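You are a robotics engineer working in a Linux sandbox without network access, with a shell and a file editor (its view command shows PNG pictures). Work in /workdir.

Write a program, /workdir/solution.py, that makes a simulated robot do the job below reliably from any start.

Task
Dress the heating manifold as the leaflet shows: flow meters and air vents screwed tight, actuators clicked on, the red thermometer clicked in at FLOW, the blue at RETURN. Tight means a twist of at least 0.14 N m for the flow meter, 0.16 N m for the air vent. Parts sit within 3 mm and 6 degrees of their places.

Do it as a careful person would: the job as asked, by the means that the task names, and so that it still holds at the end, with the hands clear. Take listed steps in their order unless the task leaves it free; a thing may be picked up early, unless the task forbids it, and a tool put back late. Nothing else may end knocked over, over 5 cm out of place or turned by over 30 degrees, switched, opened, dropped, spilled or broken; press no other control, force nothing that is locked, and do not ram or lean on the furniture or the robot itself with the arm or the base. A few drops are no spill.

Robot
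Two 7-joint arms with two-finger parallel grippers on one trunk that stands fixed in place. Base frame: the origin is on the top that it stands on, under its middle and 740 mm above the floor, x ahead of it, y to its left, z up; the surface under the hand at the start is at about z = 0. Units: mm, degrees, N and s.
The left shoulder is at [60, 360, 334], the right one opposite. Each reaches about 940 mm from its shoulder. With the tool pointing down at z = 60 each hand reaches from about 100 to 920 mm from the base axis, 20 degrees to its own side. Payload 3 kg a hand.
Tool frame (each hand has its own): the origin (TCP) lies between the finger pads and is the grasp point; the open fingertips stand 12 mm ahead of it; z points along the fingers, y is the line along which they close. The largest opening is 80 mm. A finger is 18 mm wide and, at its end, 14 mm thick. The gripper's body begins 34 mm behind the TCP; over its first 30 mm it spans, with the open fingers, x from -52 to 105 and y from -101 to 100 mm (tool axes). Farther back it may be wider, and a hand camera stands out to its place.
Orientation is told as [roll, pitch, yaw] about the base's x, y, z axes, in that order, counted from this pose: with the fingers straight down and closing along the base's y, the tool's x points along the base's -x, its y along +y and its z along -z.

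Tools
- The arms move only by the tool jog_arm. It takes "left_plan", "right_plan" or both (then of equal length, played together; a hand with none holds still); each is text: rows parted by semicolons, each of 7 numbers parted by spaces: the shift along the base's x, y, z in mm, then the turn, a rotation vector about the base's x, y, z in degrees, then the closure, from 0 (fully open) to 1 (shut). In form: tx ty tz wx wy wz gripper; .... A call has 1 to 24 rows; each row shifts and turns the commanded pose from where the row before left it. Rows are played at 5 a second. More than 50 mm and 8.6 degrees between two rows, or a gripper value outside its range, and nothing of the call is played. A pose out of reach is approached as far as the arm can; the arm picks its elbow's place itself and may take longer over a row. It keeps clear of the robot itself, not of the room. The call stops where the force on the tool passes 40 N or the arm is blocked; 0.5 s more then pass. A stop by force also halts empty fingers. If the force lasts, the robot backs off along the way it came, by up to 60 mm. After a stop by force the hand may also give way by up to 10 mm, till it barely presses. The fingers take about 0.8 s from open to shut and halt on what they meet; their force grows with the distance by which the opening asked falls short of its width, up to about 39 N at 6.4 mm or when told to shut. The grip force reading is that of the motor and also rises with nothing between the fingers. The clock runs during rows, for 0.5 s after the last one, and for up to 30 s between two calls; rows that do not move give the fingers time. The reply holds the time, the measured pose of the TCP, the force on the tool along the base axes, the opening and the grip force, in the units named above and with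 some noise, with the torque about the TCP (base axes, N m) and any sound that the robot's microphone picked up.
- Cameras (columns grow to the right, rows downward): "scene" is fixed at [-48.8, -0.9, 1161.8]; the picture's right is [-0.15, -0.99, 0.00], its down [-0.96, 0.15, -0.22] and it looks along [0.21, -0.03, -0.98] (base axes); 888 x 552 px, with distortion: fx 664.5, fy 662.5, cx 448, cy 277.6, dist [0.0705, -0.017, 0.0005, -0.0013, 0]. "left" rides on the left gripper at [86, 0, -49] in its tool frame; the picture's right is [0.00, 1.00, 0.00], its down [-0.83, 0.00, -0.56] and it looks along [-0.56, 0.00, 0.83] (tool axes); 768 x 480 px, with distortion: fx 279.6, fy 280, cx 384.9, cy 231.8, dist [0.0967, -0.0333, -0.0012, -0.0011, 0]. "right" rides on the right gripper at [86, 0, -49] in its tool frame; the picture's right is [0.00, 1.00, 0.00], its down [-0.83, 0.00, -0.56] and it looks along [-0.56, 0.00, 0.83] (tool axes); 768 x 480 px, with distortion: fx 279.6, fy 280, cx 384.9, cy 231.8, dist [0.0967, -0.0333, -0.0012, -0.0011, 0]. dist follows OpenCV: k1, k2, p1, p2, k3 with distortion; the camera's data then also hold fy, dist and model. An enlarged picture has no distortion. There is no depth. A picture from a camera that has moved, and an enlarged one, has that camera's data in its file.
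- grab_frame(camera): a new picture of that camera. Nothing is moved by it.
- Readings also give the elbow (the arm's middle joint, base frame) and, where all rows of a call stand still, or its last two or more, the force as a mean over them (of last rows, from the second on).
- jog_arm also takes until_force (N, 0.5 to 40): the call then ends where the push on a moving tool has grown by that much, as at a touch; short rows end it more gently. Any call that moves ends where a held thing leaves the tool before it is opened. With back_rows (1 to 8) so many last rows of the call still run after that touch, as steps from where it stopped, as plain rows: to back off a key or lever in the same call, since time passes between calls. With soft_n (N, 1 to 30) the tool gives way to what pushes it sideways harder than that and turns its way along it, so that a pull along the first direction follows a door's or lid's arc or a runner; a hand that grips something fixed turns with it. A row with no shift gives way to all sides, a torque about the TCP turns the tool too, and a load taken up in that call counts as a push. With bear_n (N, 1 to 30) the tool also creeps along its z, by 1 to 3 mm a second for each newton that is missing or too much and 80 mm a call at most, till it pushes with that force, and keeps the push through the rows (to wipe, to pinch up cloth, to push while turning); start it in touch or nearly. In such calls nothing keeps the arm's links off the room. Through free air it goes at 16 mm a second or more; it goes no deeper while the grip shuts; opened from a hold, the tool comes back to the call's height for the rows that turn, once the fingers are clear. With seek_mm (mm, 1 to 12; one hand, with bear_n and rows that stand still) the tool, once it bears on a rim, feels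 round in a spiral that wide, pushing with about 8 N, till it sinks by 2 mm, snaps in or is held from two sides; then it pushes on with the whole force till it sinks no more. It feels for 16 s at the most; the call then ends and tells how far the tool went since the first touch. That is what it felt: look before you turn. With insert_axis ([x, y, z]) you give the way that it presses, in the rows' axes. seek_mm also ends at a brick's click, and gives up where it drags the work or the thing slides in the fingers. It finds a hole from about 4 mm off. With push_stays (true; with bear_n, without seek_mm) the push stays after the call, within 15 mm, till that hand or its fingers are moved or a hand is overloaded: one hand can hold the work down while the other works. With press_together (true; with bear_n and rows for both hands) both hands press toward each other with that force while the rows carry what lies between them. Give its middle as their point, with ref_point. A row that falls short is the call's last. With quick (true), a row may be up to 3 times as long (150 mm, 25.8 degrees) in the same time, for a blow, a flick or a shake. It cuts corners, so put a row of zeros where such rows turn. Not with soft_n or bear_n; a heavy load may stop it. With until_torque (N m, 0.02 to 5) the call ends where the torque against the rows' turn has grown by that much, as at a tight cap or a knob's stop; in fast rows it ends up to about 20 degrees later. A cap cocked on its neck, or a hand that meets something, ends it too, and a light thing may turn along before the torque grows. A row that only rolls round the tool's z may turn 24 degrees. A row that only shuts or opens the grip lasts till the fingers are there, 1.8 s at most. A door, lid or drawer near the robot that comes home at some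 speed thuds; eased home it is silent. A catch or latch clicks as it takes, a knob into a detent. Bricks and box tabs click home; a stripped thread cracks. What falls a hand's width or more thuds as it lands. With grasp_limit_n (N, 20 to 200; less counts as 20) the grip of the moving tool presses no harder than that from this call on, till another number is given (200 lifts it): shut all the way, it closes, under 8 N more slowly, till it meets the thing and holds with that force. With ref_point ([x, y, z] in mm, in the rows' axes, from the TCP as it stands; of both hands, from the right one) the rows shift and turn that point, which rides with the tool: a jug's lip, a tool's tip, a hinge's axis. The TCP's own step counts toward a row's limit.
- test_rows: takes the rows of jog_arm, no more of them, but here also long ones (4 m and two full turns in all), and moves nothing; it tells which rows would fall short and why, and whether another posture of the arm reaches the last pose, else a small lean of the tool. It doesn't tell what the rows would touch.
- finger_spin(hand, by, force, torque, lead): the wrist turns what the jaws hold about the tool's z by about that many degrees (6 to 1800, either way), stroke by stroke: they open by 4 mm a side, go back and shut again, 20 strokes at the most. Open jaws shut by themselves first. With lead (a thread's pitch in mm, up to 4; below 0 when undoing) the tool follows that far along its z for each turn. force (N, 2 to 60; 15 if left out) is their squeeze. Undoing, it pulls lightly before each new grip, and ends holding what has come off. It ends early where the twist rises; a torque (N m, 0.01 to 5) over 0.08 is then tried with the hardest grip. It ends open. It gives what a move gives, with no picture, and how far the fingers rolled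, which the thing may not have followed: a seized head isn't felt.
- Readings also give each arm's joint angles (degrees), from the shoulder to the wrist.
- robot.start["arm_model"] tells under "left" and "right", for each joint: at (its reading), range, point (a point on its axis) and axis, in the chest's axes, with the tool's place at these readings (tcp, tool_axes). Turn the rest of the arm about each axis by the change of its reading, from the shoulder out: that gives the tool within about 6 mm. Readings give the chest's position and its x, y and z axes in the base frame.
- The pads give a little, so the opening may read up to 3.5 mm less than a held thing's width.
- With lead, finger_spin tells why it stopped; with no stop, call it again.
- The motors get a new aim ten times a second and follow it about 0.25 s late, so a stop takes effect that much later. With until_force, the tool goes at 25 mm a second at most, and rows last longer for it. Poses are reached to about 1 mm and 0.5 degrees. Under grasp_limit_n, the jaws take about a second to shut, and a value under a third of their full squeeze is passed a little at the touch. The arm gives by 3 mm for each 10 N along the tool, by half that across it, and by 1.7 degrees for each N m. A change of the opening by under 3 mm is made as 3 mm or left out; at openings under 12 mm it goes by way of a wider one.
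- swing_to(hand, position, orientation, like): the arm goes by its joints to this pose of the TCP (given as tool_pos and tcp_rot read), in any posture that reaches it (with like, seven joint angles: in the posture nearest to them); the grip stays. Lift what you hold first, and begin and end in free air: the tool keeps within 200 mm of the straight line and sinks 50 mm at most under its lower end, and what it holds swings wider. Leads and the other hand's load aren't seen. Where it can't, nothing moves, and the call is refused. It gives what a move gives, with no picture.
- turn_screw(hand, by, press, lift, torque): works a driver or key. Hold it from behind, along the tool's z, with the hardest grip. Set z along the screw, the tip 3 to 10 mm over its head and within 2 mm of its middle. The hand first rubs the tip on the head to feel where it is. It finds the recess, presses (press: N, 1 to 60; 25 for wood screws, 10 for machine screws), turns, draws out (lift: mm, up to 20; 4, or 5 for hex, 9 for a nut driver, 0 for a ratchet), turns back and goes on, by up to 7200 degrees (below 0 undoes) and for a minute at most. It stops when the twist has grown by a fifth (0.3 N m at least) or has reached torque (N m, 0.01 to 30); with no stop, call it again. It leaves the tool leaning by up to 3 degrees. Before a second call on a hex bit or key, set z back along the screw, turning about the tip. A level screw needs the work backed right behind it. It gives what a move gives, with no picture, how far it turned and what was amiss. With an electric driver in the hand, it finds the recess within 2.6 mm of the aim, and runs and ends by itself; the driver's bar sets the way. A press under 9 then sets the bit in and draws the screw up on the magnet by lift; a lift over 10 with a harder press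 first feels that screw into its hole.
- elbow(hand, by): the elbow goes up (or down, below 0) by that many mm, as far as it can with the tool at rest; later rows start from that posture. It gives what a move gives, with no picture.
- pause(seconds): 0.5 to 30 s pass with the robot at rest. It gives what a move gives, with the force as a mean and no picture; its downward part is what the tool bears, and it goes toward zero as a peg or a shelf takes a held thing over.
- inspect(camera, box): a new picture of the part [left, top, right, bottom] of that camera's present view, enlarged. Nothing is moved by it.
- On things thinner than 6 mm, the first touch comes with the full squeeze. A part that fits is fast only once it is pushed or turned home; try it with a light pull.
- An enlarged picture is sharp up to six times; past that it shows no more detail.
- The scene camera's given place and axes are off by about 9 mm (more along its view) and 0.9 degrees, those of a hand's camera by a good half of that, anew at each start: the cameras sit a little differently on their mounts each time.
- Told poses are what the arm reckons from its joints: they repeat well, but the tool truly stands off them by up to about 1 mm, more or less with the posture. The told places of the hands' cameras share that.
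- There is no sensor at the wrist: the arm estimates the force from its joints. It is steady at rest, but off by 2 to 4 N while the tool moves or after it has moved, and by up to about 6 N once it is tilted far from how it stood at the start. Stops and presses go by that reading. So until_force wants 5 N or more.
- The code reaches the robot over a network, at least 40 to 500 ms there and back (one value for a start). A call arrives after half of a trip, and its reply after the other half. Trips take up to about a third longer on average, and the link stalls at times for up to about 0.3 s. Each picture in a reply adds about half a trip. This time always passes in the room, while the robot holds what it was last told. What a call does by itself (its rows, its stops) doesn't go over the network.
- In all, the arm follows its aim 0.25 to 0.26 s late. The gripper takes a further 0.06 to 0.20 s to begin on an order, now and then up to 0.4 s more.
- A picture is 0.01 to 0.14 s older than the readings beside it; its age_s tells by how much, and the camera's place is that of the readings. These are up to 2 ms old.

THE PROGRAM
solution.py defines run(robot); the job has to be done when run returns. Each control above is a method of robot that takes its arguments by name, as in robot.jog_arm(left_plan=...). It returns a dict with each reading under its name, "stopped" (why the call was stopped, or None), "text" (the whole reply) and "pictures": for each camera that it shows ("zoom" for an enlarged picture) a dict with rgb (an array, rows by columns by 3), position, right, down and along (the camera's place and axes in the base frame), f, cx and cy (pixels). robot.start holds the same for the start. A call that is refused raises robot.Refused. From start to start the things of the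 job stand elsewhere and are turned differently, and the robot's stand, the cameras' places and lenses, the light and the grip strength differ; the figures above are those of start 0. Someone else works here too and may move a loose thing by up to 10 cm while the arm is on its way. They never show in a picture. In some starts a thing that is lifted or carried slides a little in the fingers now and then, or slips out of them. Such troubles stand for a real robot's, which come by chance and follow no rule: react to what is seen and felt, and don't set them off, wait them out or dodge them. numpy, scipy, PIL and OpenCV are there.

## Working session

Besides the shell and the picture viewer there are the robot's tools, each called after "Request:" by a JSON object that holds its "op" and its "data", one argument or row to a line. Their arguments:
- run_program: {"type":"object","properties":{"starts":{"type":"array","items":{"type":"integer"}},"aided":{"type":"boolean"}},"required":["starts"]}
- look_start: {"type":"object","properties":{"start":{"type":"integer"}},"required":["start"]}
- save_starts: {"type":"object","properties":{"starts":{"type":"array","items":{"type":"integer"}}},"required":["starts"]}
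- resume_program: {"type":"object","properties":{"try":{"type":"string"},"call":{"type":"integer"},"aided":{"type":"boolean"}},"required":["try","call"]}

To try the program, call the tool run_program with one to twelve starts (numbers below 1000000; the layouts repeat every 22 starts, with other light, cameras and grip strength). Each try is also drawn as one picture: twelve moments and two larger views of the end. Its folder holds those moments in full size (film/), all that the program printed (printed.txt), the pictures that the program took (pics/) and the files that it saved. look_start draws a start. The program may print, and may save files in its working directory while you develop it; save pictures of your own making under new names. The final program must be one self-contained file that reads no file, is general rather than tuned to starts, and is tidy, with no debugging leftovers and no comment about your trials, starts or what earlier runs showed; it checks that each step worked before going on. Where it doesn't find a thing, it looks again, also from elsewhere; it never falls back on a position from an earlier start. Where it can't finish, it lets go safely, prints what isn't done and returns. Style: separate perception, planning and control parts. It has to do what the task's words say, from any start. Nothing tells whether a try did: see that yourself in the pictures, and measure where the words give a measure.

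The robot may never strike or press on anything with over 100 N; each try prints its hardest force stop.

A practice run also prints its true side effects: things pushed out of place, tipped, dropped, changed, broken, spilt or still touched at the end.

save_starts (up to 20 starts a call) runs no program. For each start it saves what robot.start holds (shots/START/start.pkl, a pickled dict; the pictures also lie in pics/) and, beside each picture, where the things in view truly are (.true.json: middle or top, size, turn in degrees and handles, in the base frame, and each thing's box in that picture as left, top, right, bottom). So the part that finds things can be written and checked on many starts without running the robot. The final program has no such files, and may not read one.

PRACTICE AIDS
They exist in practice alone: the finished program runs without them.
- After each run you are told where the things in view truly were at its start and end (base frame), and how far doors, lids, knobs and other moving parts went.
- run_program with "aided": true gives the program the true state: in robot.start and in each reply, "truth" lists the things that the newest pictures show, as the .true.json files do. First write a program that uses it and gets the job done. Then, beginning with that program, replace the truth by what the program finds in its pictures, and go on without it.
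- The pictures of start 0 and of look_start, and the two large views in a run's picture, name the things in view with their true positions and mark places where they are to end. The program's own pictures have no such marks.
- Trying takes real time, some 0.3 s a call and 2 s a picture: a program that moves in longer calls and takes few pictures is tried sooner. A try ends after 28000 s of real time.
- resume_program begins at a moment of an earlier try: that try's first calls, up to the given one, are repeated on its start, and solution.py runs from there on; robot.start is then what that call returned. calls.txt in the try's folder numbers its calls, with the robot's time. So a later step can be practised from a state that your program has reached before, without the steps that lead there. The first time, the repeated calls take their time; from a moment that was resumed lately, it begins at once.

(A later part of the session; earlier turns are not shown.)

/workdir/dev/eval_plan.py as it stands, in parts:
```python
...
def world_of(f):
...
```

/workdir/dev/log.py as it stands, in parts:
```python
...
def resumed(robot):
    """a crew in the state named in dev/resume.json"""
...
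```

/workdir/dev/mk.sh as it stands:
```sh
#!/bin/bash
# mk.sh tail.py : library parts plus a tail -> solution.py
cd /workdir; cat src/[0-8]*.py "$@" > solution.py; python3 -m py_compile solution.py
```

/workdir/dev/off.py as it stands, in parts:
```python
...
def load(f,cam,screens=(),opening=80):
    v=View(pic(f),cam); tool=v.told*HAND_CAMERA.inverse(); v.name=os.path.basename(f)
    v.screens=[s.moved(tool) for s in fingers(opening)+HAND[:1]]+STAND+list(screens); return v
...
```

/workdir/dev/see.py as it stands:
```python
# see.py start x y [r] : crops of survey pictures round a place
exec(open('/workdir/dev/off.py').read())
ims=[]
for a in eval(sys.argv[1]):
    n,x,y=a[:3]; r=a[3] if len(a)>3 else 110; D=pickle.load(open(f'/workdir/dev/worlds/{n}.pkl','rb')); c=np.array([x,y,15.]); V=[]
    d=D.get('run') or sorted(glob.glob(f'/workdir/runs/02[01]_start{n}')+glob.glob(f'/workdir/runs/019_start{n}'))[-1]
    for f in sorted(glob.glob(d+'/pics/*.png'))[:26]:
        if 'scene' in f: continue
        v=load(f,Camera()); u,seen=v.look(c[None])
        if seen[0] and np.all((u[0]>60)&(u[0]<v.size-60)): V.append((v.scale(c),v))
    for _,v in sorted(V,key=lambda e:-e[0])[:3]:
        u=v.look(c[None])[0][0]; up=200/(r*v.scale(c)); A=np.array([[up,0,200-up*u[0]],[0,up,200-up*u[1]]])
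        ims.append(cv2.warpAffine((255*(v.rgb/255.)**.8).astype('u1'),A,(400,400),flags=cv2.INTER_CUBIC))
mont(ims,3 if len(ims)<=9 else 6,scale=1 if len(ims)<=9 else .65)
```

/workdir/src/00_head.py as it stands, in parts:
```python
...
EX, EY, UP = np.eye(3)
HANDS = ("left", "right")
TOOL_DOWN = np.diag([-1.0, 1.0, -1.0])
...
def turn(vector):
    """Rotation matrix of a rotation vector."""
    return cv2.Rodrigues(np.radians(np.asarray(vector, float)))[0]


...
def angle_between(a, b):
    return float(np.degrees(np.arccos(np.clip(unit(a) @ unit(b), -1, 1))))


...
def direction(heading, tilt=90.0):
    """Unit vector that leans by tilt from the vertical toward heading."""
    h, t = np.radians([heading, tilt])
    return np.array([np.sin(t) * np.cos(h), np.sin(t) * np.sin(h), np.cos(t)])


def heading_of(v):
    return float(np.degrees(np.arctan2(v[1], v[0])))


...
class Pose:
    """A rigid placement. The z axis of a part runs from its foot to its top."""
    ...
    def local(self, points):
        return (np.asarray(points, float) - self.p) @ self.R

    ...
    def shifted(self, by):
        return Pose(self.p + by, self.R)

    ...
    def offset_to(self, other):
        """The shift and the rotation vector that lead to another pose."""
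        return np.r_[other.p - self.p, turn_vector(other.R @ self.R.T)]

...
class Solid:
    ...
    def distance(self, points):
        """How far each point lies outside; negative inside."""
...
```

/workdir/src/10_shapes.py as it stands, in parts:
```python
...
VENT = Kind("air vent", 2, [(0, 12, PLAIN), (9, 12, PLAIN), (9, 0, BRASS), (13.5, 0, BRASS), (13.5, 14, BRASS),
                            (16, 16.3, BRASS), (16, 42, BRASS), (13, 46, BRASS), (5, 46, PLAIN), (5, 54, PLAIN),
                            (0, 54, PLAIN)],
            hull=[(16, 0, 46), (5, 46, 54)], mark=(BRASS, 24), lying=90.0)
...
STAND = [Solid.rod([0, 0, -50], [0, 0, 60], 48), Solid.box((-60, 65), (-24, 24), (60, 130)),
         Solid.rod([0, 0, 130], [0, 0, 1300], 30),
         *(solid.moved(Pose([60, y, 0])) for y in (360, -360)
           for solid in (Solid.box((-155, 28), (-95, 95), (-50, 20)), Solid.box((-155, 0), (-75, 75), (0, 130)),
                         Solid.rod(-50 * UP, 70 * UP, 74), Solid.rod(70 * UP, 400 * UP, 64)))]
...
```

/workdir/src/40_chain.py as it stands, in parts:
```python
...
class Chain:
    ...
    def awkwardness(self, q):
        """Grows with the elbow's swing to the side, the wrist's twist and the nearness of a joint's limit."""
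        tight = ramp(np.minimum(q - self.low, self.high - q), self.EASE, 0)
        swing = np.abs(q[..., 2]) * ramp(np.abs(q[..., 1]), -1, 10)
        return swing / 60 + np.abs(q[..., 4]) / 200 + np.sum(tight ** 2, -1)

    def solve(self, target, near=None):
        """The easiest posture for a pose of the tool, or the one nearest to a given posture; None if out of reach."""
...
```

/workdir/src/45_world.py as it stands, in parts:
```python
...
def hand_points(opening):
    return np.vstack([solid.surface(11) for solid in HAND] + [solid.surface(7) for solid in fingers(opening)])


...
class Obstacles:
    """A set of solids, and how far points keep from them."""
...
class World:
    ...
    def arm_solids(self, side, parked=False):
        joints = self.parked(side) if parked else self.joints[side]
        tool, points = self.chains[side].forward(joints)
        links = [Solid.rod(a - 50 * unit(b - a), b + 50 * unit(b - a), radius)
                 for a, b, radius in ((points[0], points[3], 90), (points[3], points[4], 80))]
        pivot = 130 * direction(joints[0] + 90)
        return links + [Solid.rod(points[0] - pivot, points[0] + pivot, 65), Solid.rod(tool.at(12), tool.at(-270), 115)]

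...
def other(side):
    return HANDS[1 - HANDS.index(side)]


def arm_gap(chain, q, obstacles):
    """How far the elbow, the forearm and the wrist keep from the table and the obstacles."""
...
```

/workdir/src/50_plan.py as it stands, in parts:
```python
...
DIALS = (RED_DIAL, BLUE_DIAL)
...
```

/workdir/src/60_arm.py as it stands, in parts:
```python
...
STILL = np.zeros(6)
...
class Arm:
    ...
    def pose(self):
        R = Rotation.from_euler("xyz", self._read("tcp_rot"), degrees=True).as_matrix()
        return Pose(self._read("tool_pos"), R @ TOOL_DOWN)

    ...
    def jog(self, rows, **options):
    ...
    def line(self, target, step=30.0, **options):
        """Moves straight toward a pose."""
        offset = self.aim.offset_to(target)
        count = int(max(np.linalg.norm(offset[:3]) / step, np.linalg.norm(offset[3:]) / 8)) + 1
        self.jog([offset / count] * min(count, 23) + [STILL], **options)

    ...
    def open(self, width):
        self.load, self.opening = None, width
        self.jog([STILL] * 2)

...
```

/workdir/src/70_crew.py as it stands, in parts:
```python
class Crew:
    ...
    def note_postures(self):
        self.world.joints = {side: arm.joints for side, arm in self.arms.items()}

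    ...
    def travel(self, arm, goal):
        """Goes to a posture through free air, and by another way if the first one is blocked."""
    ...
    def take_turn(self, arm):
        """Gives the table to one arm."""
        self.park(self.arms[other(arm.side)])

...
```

Request:
{"op": "resume_program", "data": {
  "try": "026_start23",
  "call": 326,
  "aided": true
}}

```text
start 23: the program ran to its end; ended at 1187 s after 82 calls; force stops 0; side effects: none; picture: runs/032_start23/film.png
truly, at the start (base frame, mm): locking collar middle [25.0, 125.0, 8.0], turned -104.0 degrees; adapter ring middle [82.0, -138.0, 6.0], turned 173.0 degrees; locking collar middle [465.0, 212.0, 8.0], turned 6.0 degrees; adapter ring middle [122.0, -250.0, 6.0], turned -98.0 degrees; locking collar middle [139.0, -134.0, 8.0], turned 20.0 degrees; locking collar middle [338.0, 180.0, 8.0], turned 162.0 degrees; adapter ring middle [379.0, -490.0, 6.0], turned -24.0 degrees; flow meter middle [294.0, 88.0, 28.0], turned -110.0 degrees; valve actuator middle [216.0, -391.0, 27.0], turned -85.0 degrees; flow meter middle [257.0, 192.0, 11.0], turned 107.0 degrees; valve actuator middle [292.0, -433.0, 27.0], turned -96.0 degrees; flow meter middle [227.0, 86.0, 11.0], turned 178.0 degrees; valve actuator middle [381.0, -388.0, 21.0], turned -18.0 degrees; flow meter middle [354.0, 107.0, 11.0], turned 92.0 degrees; valve actuator middle [503.0, -399.0, 21.0], turned 28.0 degrees; air vent middle [404.0, -194.0, 27.0], turned -75.0 degrees
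truly, at the end (base frame, mm): locking collar middle [25.0, 125.0, 8.0], turned -104.0 degrees; adapter ring middle [82.0, -138.0, 6.0], turned 173.0 degrees; locking collar middle [465.0, 212.0, 8.0], turned 6.0 degrees; adapter ring middle [122.0, -250.0, 6.0], turned -98.0 degrees; locking collar middle [139.0, -134.0, 8.0], turned 20.0 degrees; adapter ring middle [108.0, -496.0, 6.0], turned -86.0 degrees; locking collar middle [338.0, 180.0, 8.0], turned 162.0 degrees; valve actuator middle [216.0, -391.0, 27.0], turned -85.0 degrees; valve actuator middle [292.0, -433.0, 27.0], turned -96.0 degrees; flow meter middle [325.0, -215.0, 94.0], turned 113.0 degrees; flow meter middle [325.0, -165.0, 94.0], turned 153.0 degrees; air vent middle [325.0, -280.0, 93.0], turned -47.0 degrees; air vent middle [235.0, -280.0, 94.0], turned 112.0 degrees; blue thermometer middle [428.0, 43.0, 16.0], turned 159.0 degrees; leaflet middle [573.0, -109.0, 133.0], turned -90.0 degrees
0 27 0.1 [ 2.   0.8 -0.4] stopped in row 3 (left hand): the torque grew by the amount asked; the (98.0, -132.0, 0) 
1 81 0.13 [ 1.9  2.  -0.9] None (97.0, 138.0, 0) 
2 48 0.16 [ 1.1 -2.2 -0.3] stopped in row 5 (left hand): the torque grew by the amount asked; the (97.0, 84.0, 0) 
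3 81 0.03 [1.9 0.7 1. ] None (97.0, -7.0, 0) 
4 74 0.13 [ 2.9  0.2 -1.3] None (96.0, -89.0, 0) 
5 66 0.13 [ 3.2 -1.3 -1.7] stopped in row 6 (left hand): the torque grew by the amount asked; the (96.0, -162.0, 0) 
6 60 0.08 [2.9 0.6 1.1] None (96.0, 131.0, 0) 
7 55 0.16 [ 1.3 -2.6 -0.2] None (96.0, 71.0, 0) 
8 49 0.13 [ 2.2  1.  -1.3] None (95.0, 17.0, 0) 
9 45 0.03 [ 2.  -0.6 -0.7] None (95.0, -32.0, 0) 
10 41 0.2 [ 3.9 -0.9 -3.2] None (95.0, -78.0, 0) 
11 37 0.06 [ 3.8 -1.8 -1.3] None (95.0, -119.0, 0) 
12 33 0.09 [ 1.1 -1.5  0.1] None (95.0, -156.0, 0) 
13 31 0.05 [ 3.2 -3.9 -4. ] None (94.0, 171.0, 0) 
14 27 0.18 [ 0.5 -1.8 -2. ] None (94.0, 140.0, 0) 
15 26 0.02 [ 1.5 -3.4 -1.7] None (94.0, 112.0, 0)
```

```bash
cd /workdir; echo '{"start":23,"state":"026_start23/state0318.pkl","call":326}' > dev/resume.json
cat > dev/t_x.py <<'E'
import re
def run(robot):
    c,seats=resumed(robot); a=c.arms['left']; a.opening=42.5; a.line(a.aim.shifted(80*UP)); rng=np.random.default_rng(1); out=[]; why={}
    for side in HANDS:
        a=c.arms[side]; c.take_turn(a); a.open(46)
        c.travel(a,a.chain.solve(Pose([330,100 if side=='left' else -100,260],TOOL_DOWN))); a.jog([STILL]); c.note_postures()
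        n=0
        while n<330:
            base=np.array([[60,360,0],[60,-360,0],[0,0,0]][n%3],float); way=direction(rng.uniform(-110,110)); z=rng.choice([12,20,40,100])
            R=turn(direction(rng.uniform(0,360))*rng.choice([0,0,15,30,45]))@turn(UP*rng.uniform(-170,170))@TOOL_DOWN
            far=Pose(base+way*(290 if n%3<2 else 230)+z*UP,R)
            q=a.chain.solve(far); q2=a.chain.solve(far.shifted(-way*130))
            if q is None or q2 is None or max(a.chain.awkwardness(q),a.chain.awkwardness(q2))>1.8 or np.abs(q-a.joints)[[2,4,6]].max()>130: n+=rng.random()<.1; continue
            n+=1; rows=[a.pose.offset_to(far.shifted((260-z)*UP)),np.r_[0,0,z-260,0,0,0]]+[np.r_[-way*9,0,0,0]]*22
            try: t=robot.test_rows(**{side+'_plan':';'.join(' '.join(f'{v:.2f}' for v in (*r,0.425)) for r in rows)})['text']
            except robot.Refused as e: t='refused '+str(e)
            m=re.search(r'\(row (\d+): ([^;]*);',t); k=re.sub(r'\d+','',m[2]) if m else t[:30]; why[k]=why.get(k,0)+1
            if m and int(m[1])>2:
                P=far.shifted(-way*9*(int(m[1])-2.5)); out.append((side,m[2],P.p,P.R,dict(c.world.joints)))
    pickle.dump(out,open('probe.pkl','wb')); print(why,len(out))
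E
dev/mk.sh dev/log.py dev/t_x.py
```

```text
(no output)
```

Request:
{"op": "resume_program", "data": {
  "try": "026_start23",
  "call": 326
}}

```text
start 23: the program ran to its end; ended at 1332 s after 555 calls; force stops 0; side effects: none; picture: runs/033_start23/film.png
truly, at the start (base frame, mm): locking collar middle [25.0, 125.0, 8.0], turned -104.0 degrees; adapter ring middle [82.0, -138.0, 6.0], turned 173.0 degrees; locking collar middle [465.0, 212.0, 8.0], turned 6.0 degrees; adapter ring middle [122.0, -250.0, 6.0], turned -98.0 degrees; locking collar middle [139.0, -134.0, 8.0], turned 20.0 degrees; locking collar middle [338.0, 180.0, 8.0], turned 162.0 degrees; adapter ring middle [379.0, -490.0, 6.0], turned -24.0 degrees; flow meter middle [294.0, 88.0, 28.0], turned -110.0 degrees; valve actuator middle [216.0, -391.0, 27.0], turned -85.0 degrees; flow meter middle [257.0, 192.0, 11.0], turned 107.0 degrees; valve actuator middle [292.0, -433.0, 27.0], turned -96.0 degrees; flow meter middle [227.0, 86.0, 11.0], turned 178.0 degrees; valve actuator middle [381.0, -388.0, 21.0], turned -18.0 degrees; flow meter middle [354.0, 107.0, 11.0], turned 92.0 degrees; valve actuator middle [503.0, -399.0, 21.0], turned 28.0 degrees; air vent middle [404.0, -194.0, 27.0], turned -75.0 degrees
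truly, at the end (base frame, mm): locking collar middle [25.0, 125.0, 8.0], turned -104.0 degrees; adapter ring middle [82.0, -138.0, 6.0], turned 173.0 degrees; locking collar middle [465.0, 212.0, 8.0], turned 6.0 degrees; adapter ring middle [122.0, -250.0, 6.0], turned -98.0 degrees; locking collar middle [139.0, -134.0, 8.0], turned 20.0 degrees; adapter ring middle [108.0, -496.0, 6.0], turned -86.0 degrees; locking collar middle [338.0, 180.0, 8.0], turned 162.0 degrees; adapter ring middle [379.0, -490.0, 6.0], turned -24.0 degrees; flow meter middle [325.0, -65.0, 94.0], turned 159.0 degrees; valve actuator middle [216.0, -391.0, 27.0], turned -85.0 degrees; flow meter middle [325.0, -115.0, 94.0], turned -68.0 degrees; valve actuator middle [292.0, -433.0, 27.0], turned -96.0 degrees; flow meter middle [325.0, -215.0, 94.0], turned 113.0 degrees; valve actuator middle [381.0, -388.0, 21.0], turned -18.0 degrees; flow meter middle [325.0, -165.0, 94.0], turned 153.0 degrees; valve actuator middle [503.0, -399.0, 21.0], turned 28.0 degrees
{"the arm would meet the robot's body": 381, 'joint  at its end ( is at the shoulder)': 39, 'the arm would meet the other arm': 92, 'joint ,  at its end ( is at the shoulder)': 34} 314
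```

```bash
cd /workdir; cat > /tmp/a.py <<'E'
exec(open('/workdir/dev/eval_plan.py').read().split('def show')[0])
D=pickle.load(open('/workdir/runs/033_start23/probe.pkl','rb')); w=world_of('/workdir/dev/worlds/1.pkl')
H=hand_points(46); rows={}
for side,why,p,R,J in D:
    T=Pose(p,R); S=STAND+w.arm_solids(other(side),parked=True)[:3]; P=T(H); d=np.array([s.distance(P) for s in S]); i,j=np.unravel_index(d.argmin(),d.shape)
    q=w.chains[side].solve(T); ag=arm_gap(w.chains[side],q,Obstacles(S)) if q is not None else 99
    base='post' if abs(p[1])<170 and np.hypot(*p[:2])<np.hypot(p[0]-60,abs(p[1])-360) else 'own' if (p[1]>0)==(side=='left') else 'other'
    rows.setdefault((base,why[-9:]),[]).append((round(d.min()),round(ag),i,*H[j].round().astype(int).tolist(),*P[j].round().astype(int).tolist()))
for k,v in rows.items():
    g=np.array(v); m=np.minimum(g[:,0],g[:,1]+20); print(k,len(v),'hand gap pct',np.percentile(g[:,0],[0,10,25,50,75,90,100]),'solids',np.bincount(g[:,2]).tolist())
    for i in sorted(set(g[:,2])):
        gi=g[g[:,2]==i]
        if len(gi)>4: print('    solid',i,np.percentile(gi[:,0],[0,25,50,75,100]),'arm',np.percentile(gi[:,1],[0,50,100]))
E
python3 /tmp/a.py
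```

```text
('own', "ot's body") 67 hand gap pct [ 0.  19.6 21.5 26.  30.  33.  38. ] solids [0, 0, 0, 3, 0, 32, 4, 2, 3, 19, 4]
    solid 5 [15.   20.   24.5  28.25 35.  ] arm [22. 54. 60.]
    solid 9 [12.  23.5 26.  30.  35. ] arm [-4. 57. 60.]
('post', "ot's body") 115 hand gap pct [-30.  -24.  -22.  -14.   -5.   13.6  34. ] solids [4, 84, 17, 4, 1, 1, 0, 2, 0, 2]
    solid 1 [-24.  -22.  -14.5  -7.   34. ] arm [-65.   -5.5  60. ]
    solid 2 [-30. -25. -20. -17.  -9.] arm [-58. -21.  26.]
('other', "ot's body") 96 hand gap pct [ 2. 19. 24. 28. 31. 38. 47.] solids [0, 0, 0, 1, 2, 28, 13, 1, 5, 28, 12, 1, 0, 5]
    solid 5 [14. 24. 27. 29. 40.] arm [-40.  21.  60.]
    solid 6 [ 2. 30. 31. 35. 47.] arm [-7. 27. 54.]
    solid 8 [10. 14. 19. 21. 25.] arm [-9. -3.  0.]
    solid 9 [20. 24. 27. 29. 34.] arm [-7.  37.5 60. ]
    solid 10 [19.   31.5  38.   38.25 41.  ] arm [-55.  43.  57.]
    solid 13 [20. 25. 30. 31. 39.] arm [-7.  8. 19.]
('post', 'other arm') 2 hand gap pct [11.  11.4 12.  13.  14.  14.6 15. ] solids [0, 0, 0, 0, 0, 0, 0, 1, 1]
('own', 'shoulder)') 16 hand gap pct [ 12.    15.5   23.5   32.    38.25  49.5  102.  ] solids [0, 0, 0, 1, 1, 0, 2, 0, 1, 6, 5]
    solid 9 [12.   16.75 24.   30.5  39.  ] arm [37.  50.5 60. ]
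    solid 10 [ 32.  32.  34.  48. 102.] arm [ 6. 60. 60.]
('other', 'other arm') 17 hand gap pct [-11.   -4.4  13.   26.   34.   48.8  74. ] solids [0, 0, 0, 0, 0, 1, 5, 0, 0, 3, 2, 2, 0, 4]
    solid 6 [-2. 25. 26. 32. 34.] arm [-2. 45. 60.]
('post', 'shoulder)') 1 hand gap pct [30. 30. 30. 30. 30. 30. 30.] solids [0, 0, 0, 0, 0, 1]
```

```bash
cd /workdir; cat > /tmp/a.py <<'E'
exec(open('/workdir/dev/eval_plan.py').read().split('def show')[0])
for n in range(22):
    w=world_of(f'/workdir/dev/worlds/{n}.pkl'); M=w.manifold.pose; o=f'{n} {M.p[:2].round().tolist()} lf{M.local(w.leaflet.p)[:2].round().astype(int).tolist()} '
    for p in w.parts:
        L=M.local(p.middle).round().astype(int).tolist()[:2]; t=angle_between(p.pose.axis,UP)
        if (p.kind in DIALS and t>5) or p.kind is VENT: o+=f' {p.kind.name[:3]}{L}'+(f'h{heading_of(p.pose.axis):.0f}t{t:.0f}' if t>5 else '')
    print(o)
E
python3 /tmp/a.py; cat dev/why.py | head -30
```

```text
0 [285.0, -15.0] lf[241, -48]  air[203, -174] air[179, -248]h-169t90
1 [235.0, -65.0] lf[245, -45]  air[181, -220] air[169, -130]
2 [285.0, -65.0] lf[235, -80]  air[186, -232] air[198, -95]h92t90
3 [285.0, 135.0] lf[245, -60]  air[189, -135]h164t90 air[174, -261]h-175t90
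4 [284.0, -65.0] lf[244, -154]  air[180, -195] air[192, -143]
5 [285.0, -14.0] lf[242, -89]  air[202, -116] air[182, -192]h4t90 red[171, -58]h-89t47
6 [285.0, -65.0] lf[244, -64]  air[195, -204] air[185, -82]h-3t90
7 [286.0, -65.0] lf[236, -79]  air[168, -255]h-46t90 air[165, -118]h-103t90
8 [286.0, 35.0] lf[249, -88]  air[184, -205] air[182, -118]h-153t90
9 [285.0, -65.0] lf[236, -75]  air[164, -224] air[186, -117]h44t90
10 [285.0, 135.0] lf[237, -75]  air[180, -200] air[189, -109]h125t90
11 [285.0, 134.0] lf[237, -80]  air[185, -178]h-42t90 air[175, -255]h-108t90
12 [285.0, -65.0] lf[249, -35]  air[168, -133]h-89t90 air[182, -214]h-61t90
13 [286.0, -64.0] lf[235, -89]  air[180, -99] air[160, -205]h27t90 blu[177, 78]h105t47
14 [284.0, -64.0] lf[242, -114]  air[187, -230] air[206, -98]
15 [285.0, 34.0] lf[227, -43]  air[166, -218] air[160, -95]h79t90
16 [285.0, 35.0] lf[238, -93]  air[172, -201] air[192, -136]
17 [285.0, -66.0] lf[238, -79]  air[189, -156] air[190, -248]h-25t90
18 [285.0, 35.0] lf[239, -72]  air[168, -141]h-58t90 air[188, -226]h71t90
19 [285.0, 34.0] lf[245, -88]  air[178, -121]h33t90 air[161, -228]h-154t90
20 [285.0, -66.0] lf[234, -51]  blu[178, 79]h93t46 air[178, -95] air[155, -183]h-134t90
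21 [285.0, -64.0] lf[246, -63]  air[195, -163] air[201, -87]
exec(open('/workdir/dev/eval_plan.py').read().split("def one(f)")[0])
def why(r,tool,width,rise):
    if tool.axis[2]>-.25: return 'up'
    P=tool(hand_points(width+8))
    if P[:,2].min()<1.2: return 'table%.0f'%P[:,2].min()
    if r.obstacles.gap(P)<1.2:
        i=int(np.argmin([s.distance(P).min() for s in r.obstacles.solids])); return 'hit%d@%s'%(i,','.join('%d'%x for x in tool.local(P[r.obstacles.solids[i].distance(P).argmin()])))
    if r._room(tool,width+8,rise) is None: return 'room'
    low=r.chain.solve(tool)
    if low is None: return 'ik'
    high=r.chain.solve(tool.shifted(rise*UP),low)
    if high is None or np.abs(high-low).max()>35: return 'ik2'
    gap=min(arm_gap(r.chain,q,r.obstacles) for q in (low,high)); aw=max(r.chain.awkwardness(q) for q in (low,high))
    if gap<8: return 'arm%.0f'%gap
    return ('awk%.1f'%aw+str(low.round().astype(int).tolist())) if aw>1.6 else 'OK%.1f'%r.stop(tool,width,rise).cost
def picks(w,part,G,sides=HANDS):
    for g in G:
        for sd in sides:
            r=Reach(w,sd,part); out=[]; r._best=lambda tools,width,rise:[why(r,t,width,rise) for t in tools]
            print(g.tilt,g.endwise*'e',sd,' '.join(x for x in r.pick(g,part.pose) if x!='up'))
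def near(w,xy): return min(w.parts,key=lambda p:np.linalg.norm(p.middle[:2]-xy))
def fill(w,n):
    S=leaflet_steps(w.manifold)
    for s in S[:n]: w.parts.append(Part(s.kind,s.pose,True))
    return S
def tally(o): return {k:n for k in ('up','table','hit','room','ik','arm','awk','OK') if (n:=sum(x.startswith(k) for x in o))}
def spy(w,sd,p):
    r=Reach(w,sd,p); r._best=lambda tools,width,rise:[why(r,t,width,rise) for t in tools]; return r
```

```bash
cd /workdir; python3 - <<'E'
import pickle,numpy as np
for f in ('dev/worlds/1.pkl','runs/026_start23/world.pkl','runs/026_start23/state0318.pkl'):
    D=pickle.load(open(f,'rb')); print(f,[(n[:4],p.round().tolist(),R[:,2].round(2).tolist()) for n,p,R in D['parts'] if 'therm' in n])
E
ls runs/026_start23/film; ls runs/026_start23/pics | head -70 | tr '\n' ' '
```

```text
dev/worlds/1.pkl [('red ', [416.0, -92.0, 6.0], [-0.0, -0.0, 1.0]), ('blue', [428.0, 40.0, 5.0], [0.0, 0.0, 1.0])]
runs/026_start23/world.pkl [('red ', [416.0, -91.0, 6.0], [0.0, 0.0, 1.0]), ('blue', [427.0, 43.0, 6.0], [0.0, 0.0, 1.0])]
runs/026_start23/state0318.pkl [('red ', [416.0, -91.0, 6.0], [0.0, 0.0, 1.0]), ('blue', [427.0, 43.0, 6.0], [0.0, 0.0, 1.0])]
00_0s.png
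01_24s.png
02_48s.png
03_73s.png
04_129s.png
05_243s.png
06_319s.png
07_452s.png
08_605s.png
09_763s.png
10_1025s.png
11_1241s.png
000_left.json 000_left.png 000_right.json 000_right.png 000_scene.json 000_scene.png 006_left.json 006_left.png 010_left.json 010_left.png 013_left.json 013_left.png 017_left.json 017_left.png 020_left.json 020_left.png 022_zoom.json 022_zoom.png 026_left.json 026_left.png 027_zoom.json 027_zoom.png 031_left.json 031_left.png 032_zoom.json 032_zoom.png 041_right.json 041_right.png 045_right.json 045_right.png 048_right.json 048_right.png 053_right.json 053_right.png 054_zoom.json 054_zoom.png 058_right.json 058_right.png 059_zoom.json 059_zoom.png 063_right.json 063_right.png 064_zoom.json 064_zoom.png 071_zoom.json 071_zoom.png 081_zoom.json 081_zoom.png 082_zoom.json 082_zoom.png 099_zoom.json 099_zoom.png 106_zoom.json 106_zoom.png 116_zoom.json 116_zoom.png 121_zoom.json 121_zoom.png 129_zoom.json 129_zoom.png 139_zoom.json 139_zoom.png 140_zoom.json 140_zoom.png 157_zoom.json 157_zoom.png 167_zoom.json 167_zoom.png 179_zoom.json 179_zoom.png 
```

```bash
cd /workdir; python3 dev/see.py "[(1,428,43,70),(5,456,-72,70),(13,463,14,70)]"; grep -h -A12 '"blue thermometer"' shots/1/pics/*.true.json | tr -d ' \n' | cut -c1-400; echo; python3 - <<'E'
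import json,glob
for n in range(22):
    o=set()
    for f in glob.glob(f'/workdir/shots/{n}/pics/*.true.json'):
        J=json.load(open(f)); J=J if isinstance(J,list) else J.get('things',J)
        for t in J:
            if 'thermometer' in t['name'] and t['centre'][2]!=22 and 'rack' not in t['name']: o.add((t['name'][:4],*t['centre'],t.get('tilt'),t.get('yaw')))
    if o: print(n,o)
E
```

```text
(no output)
```

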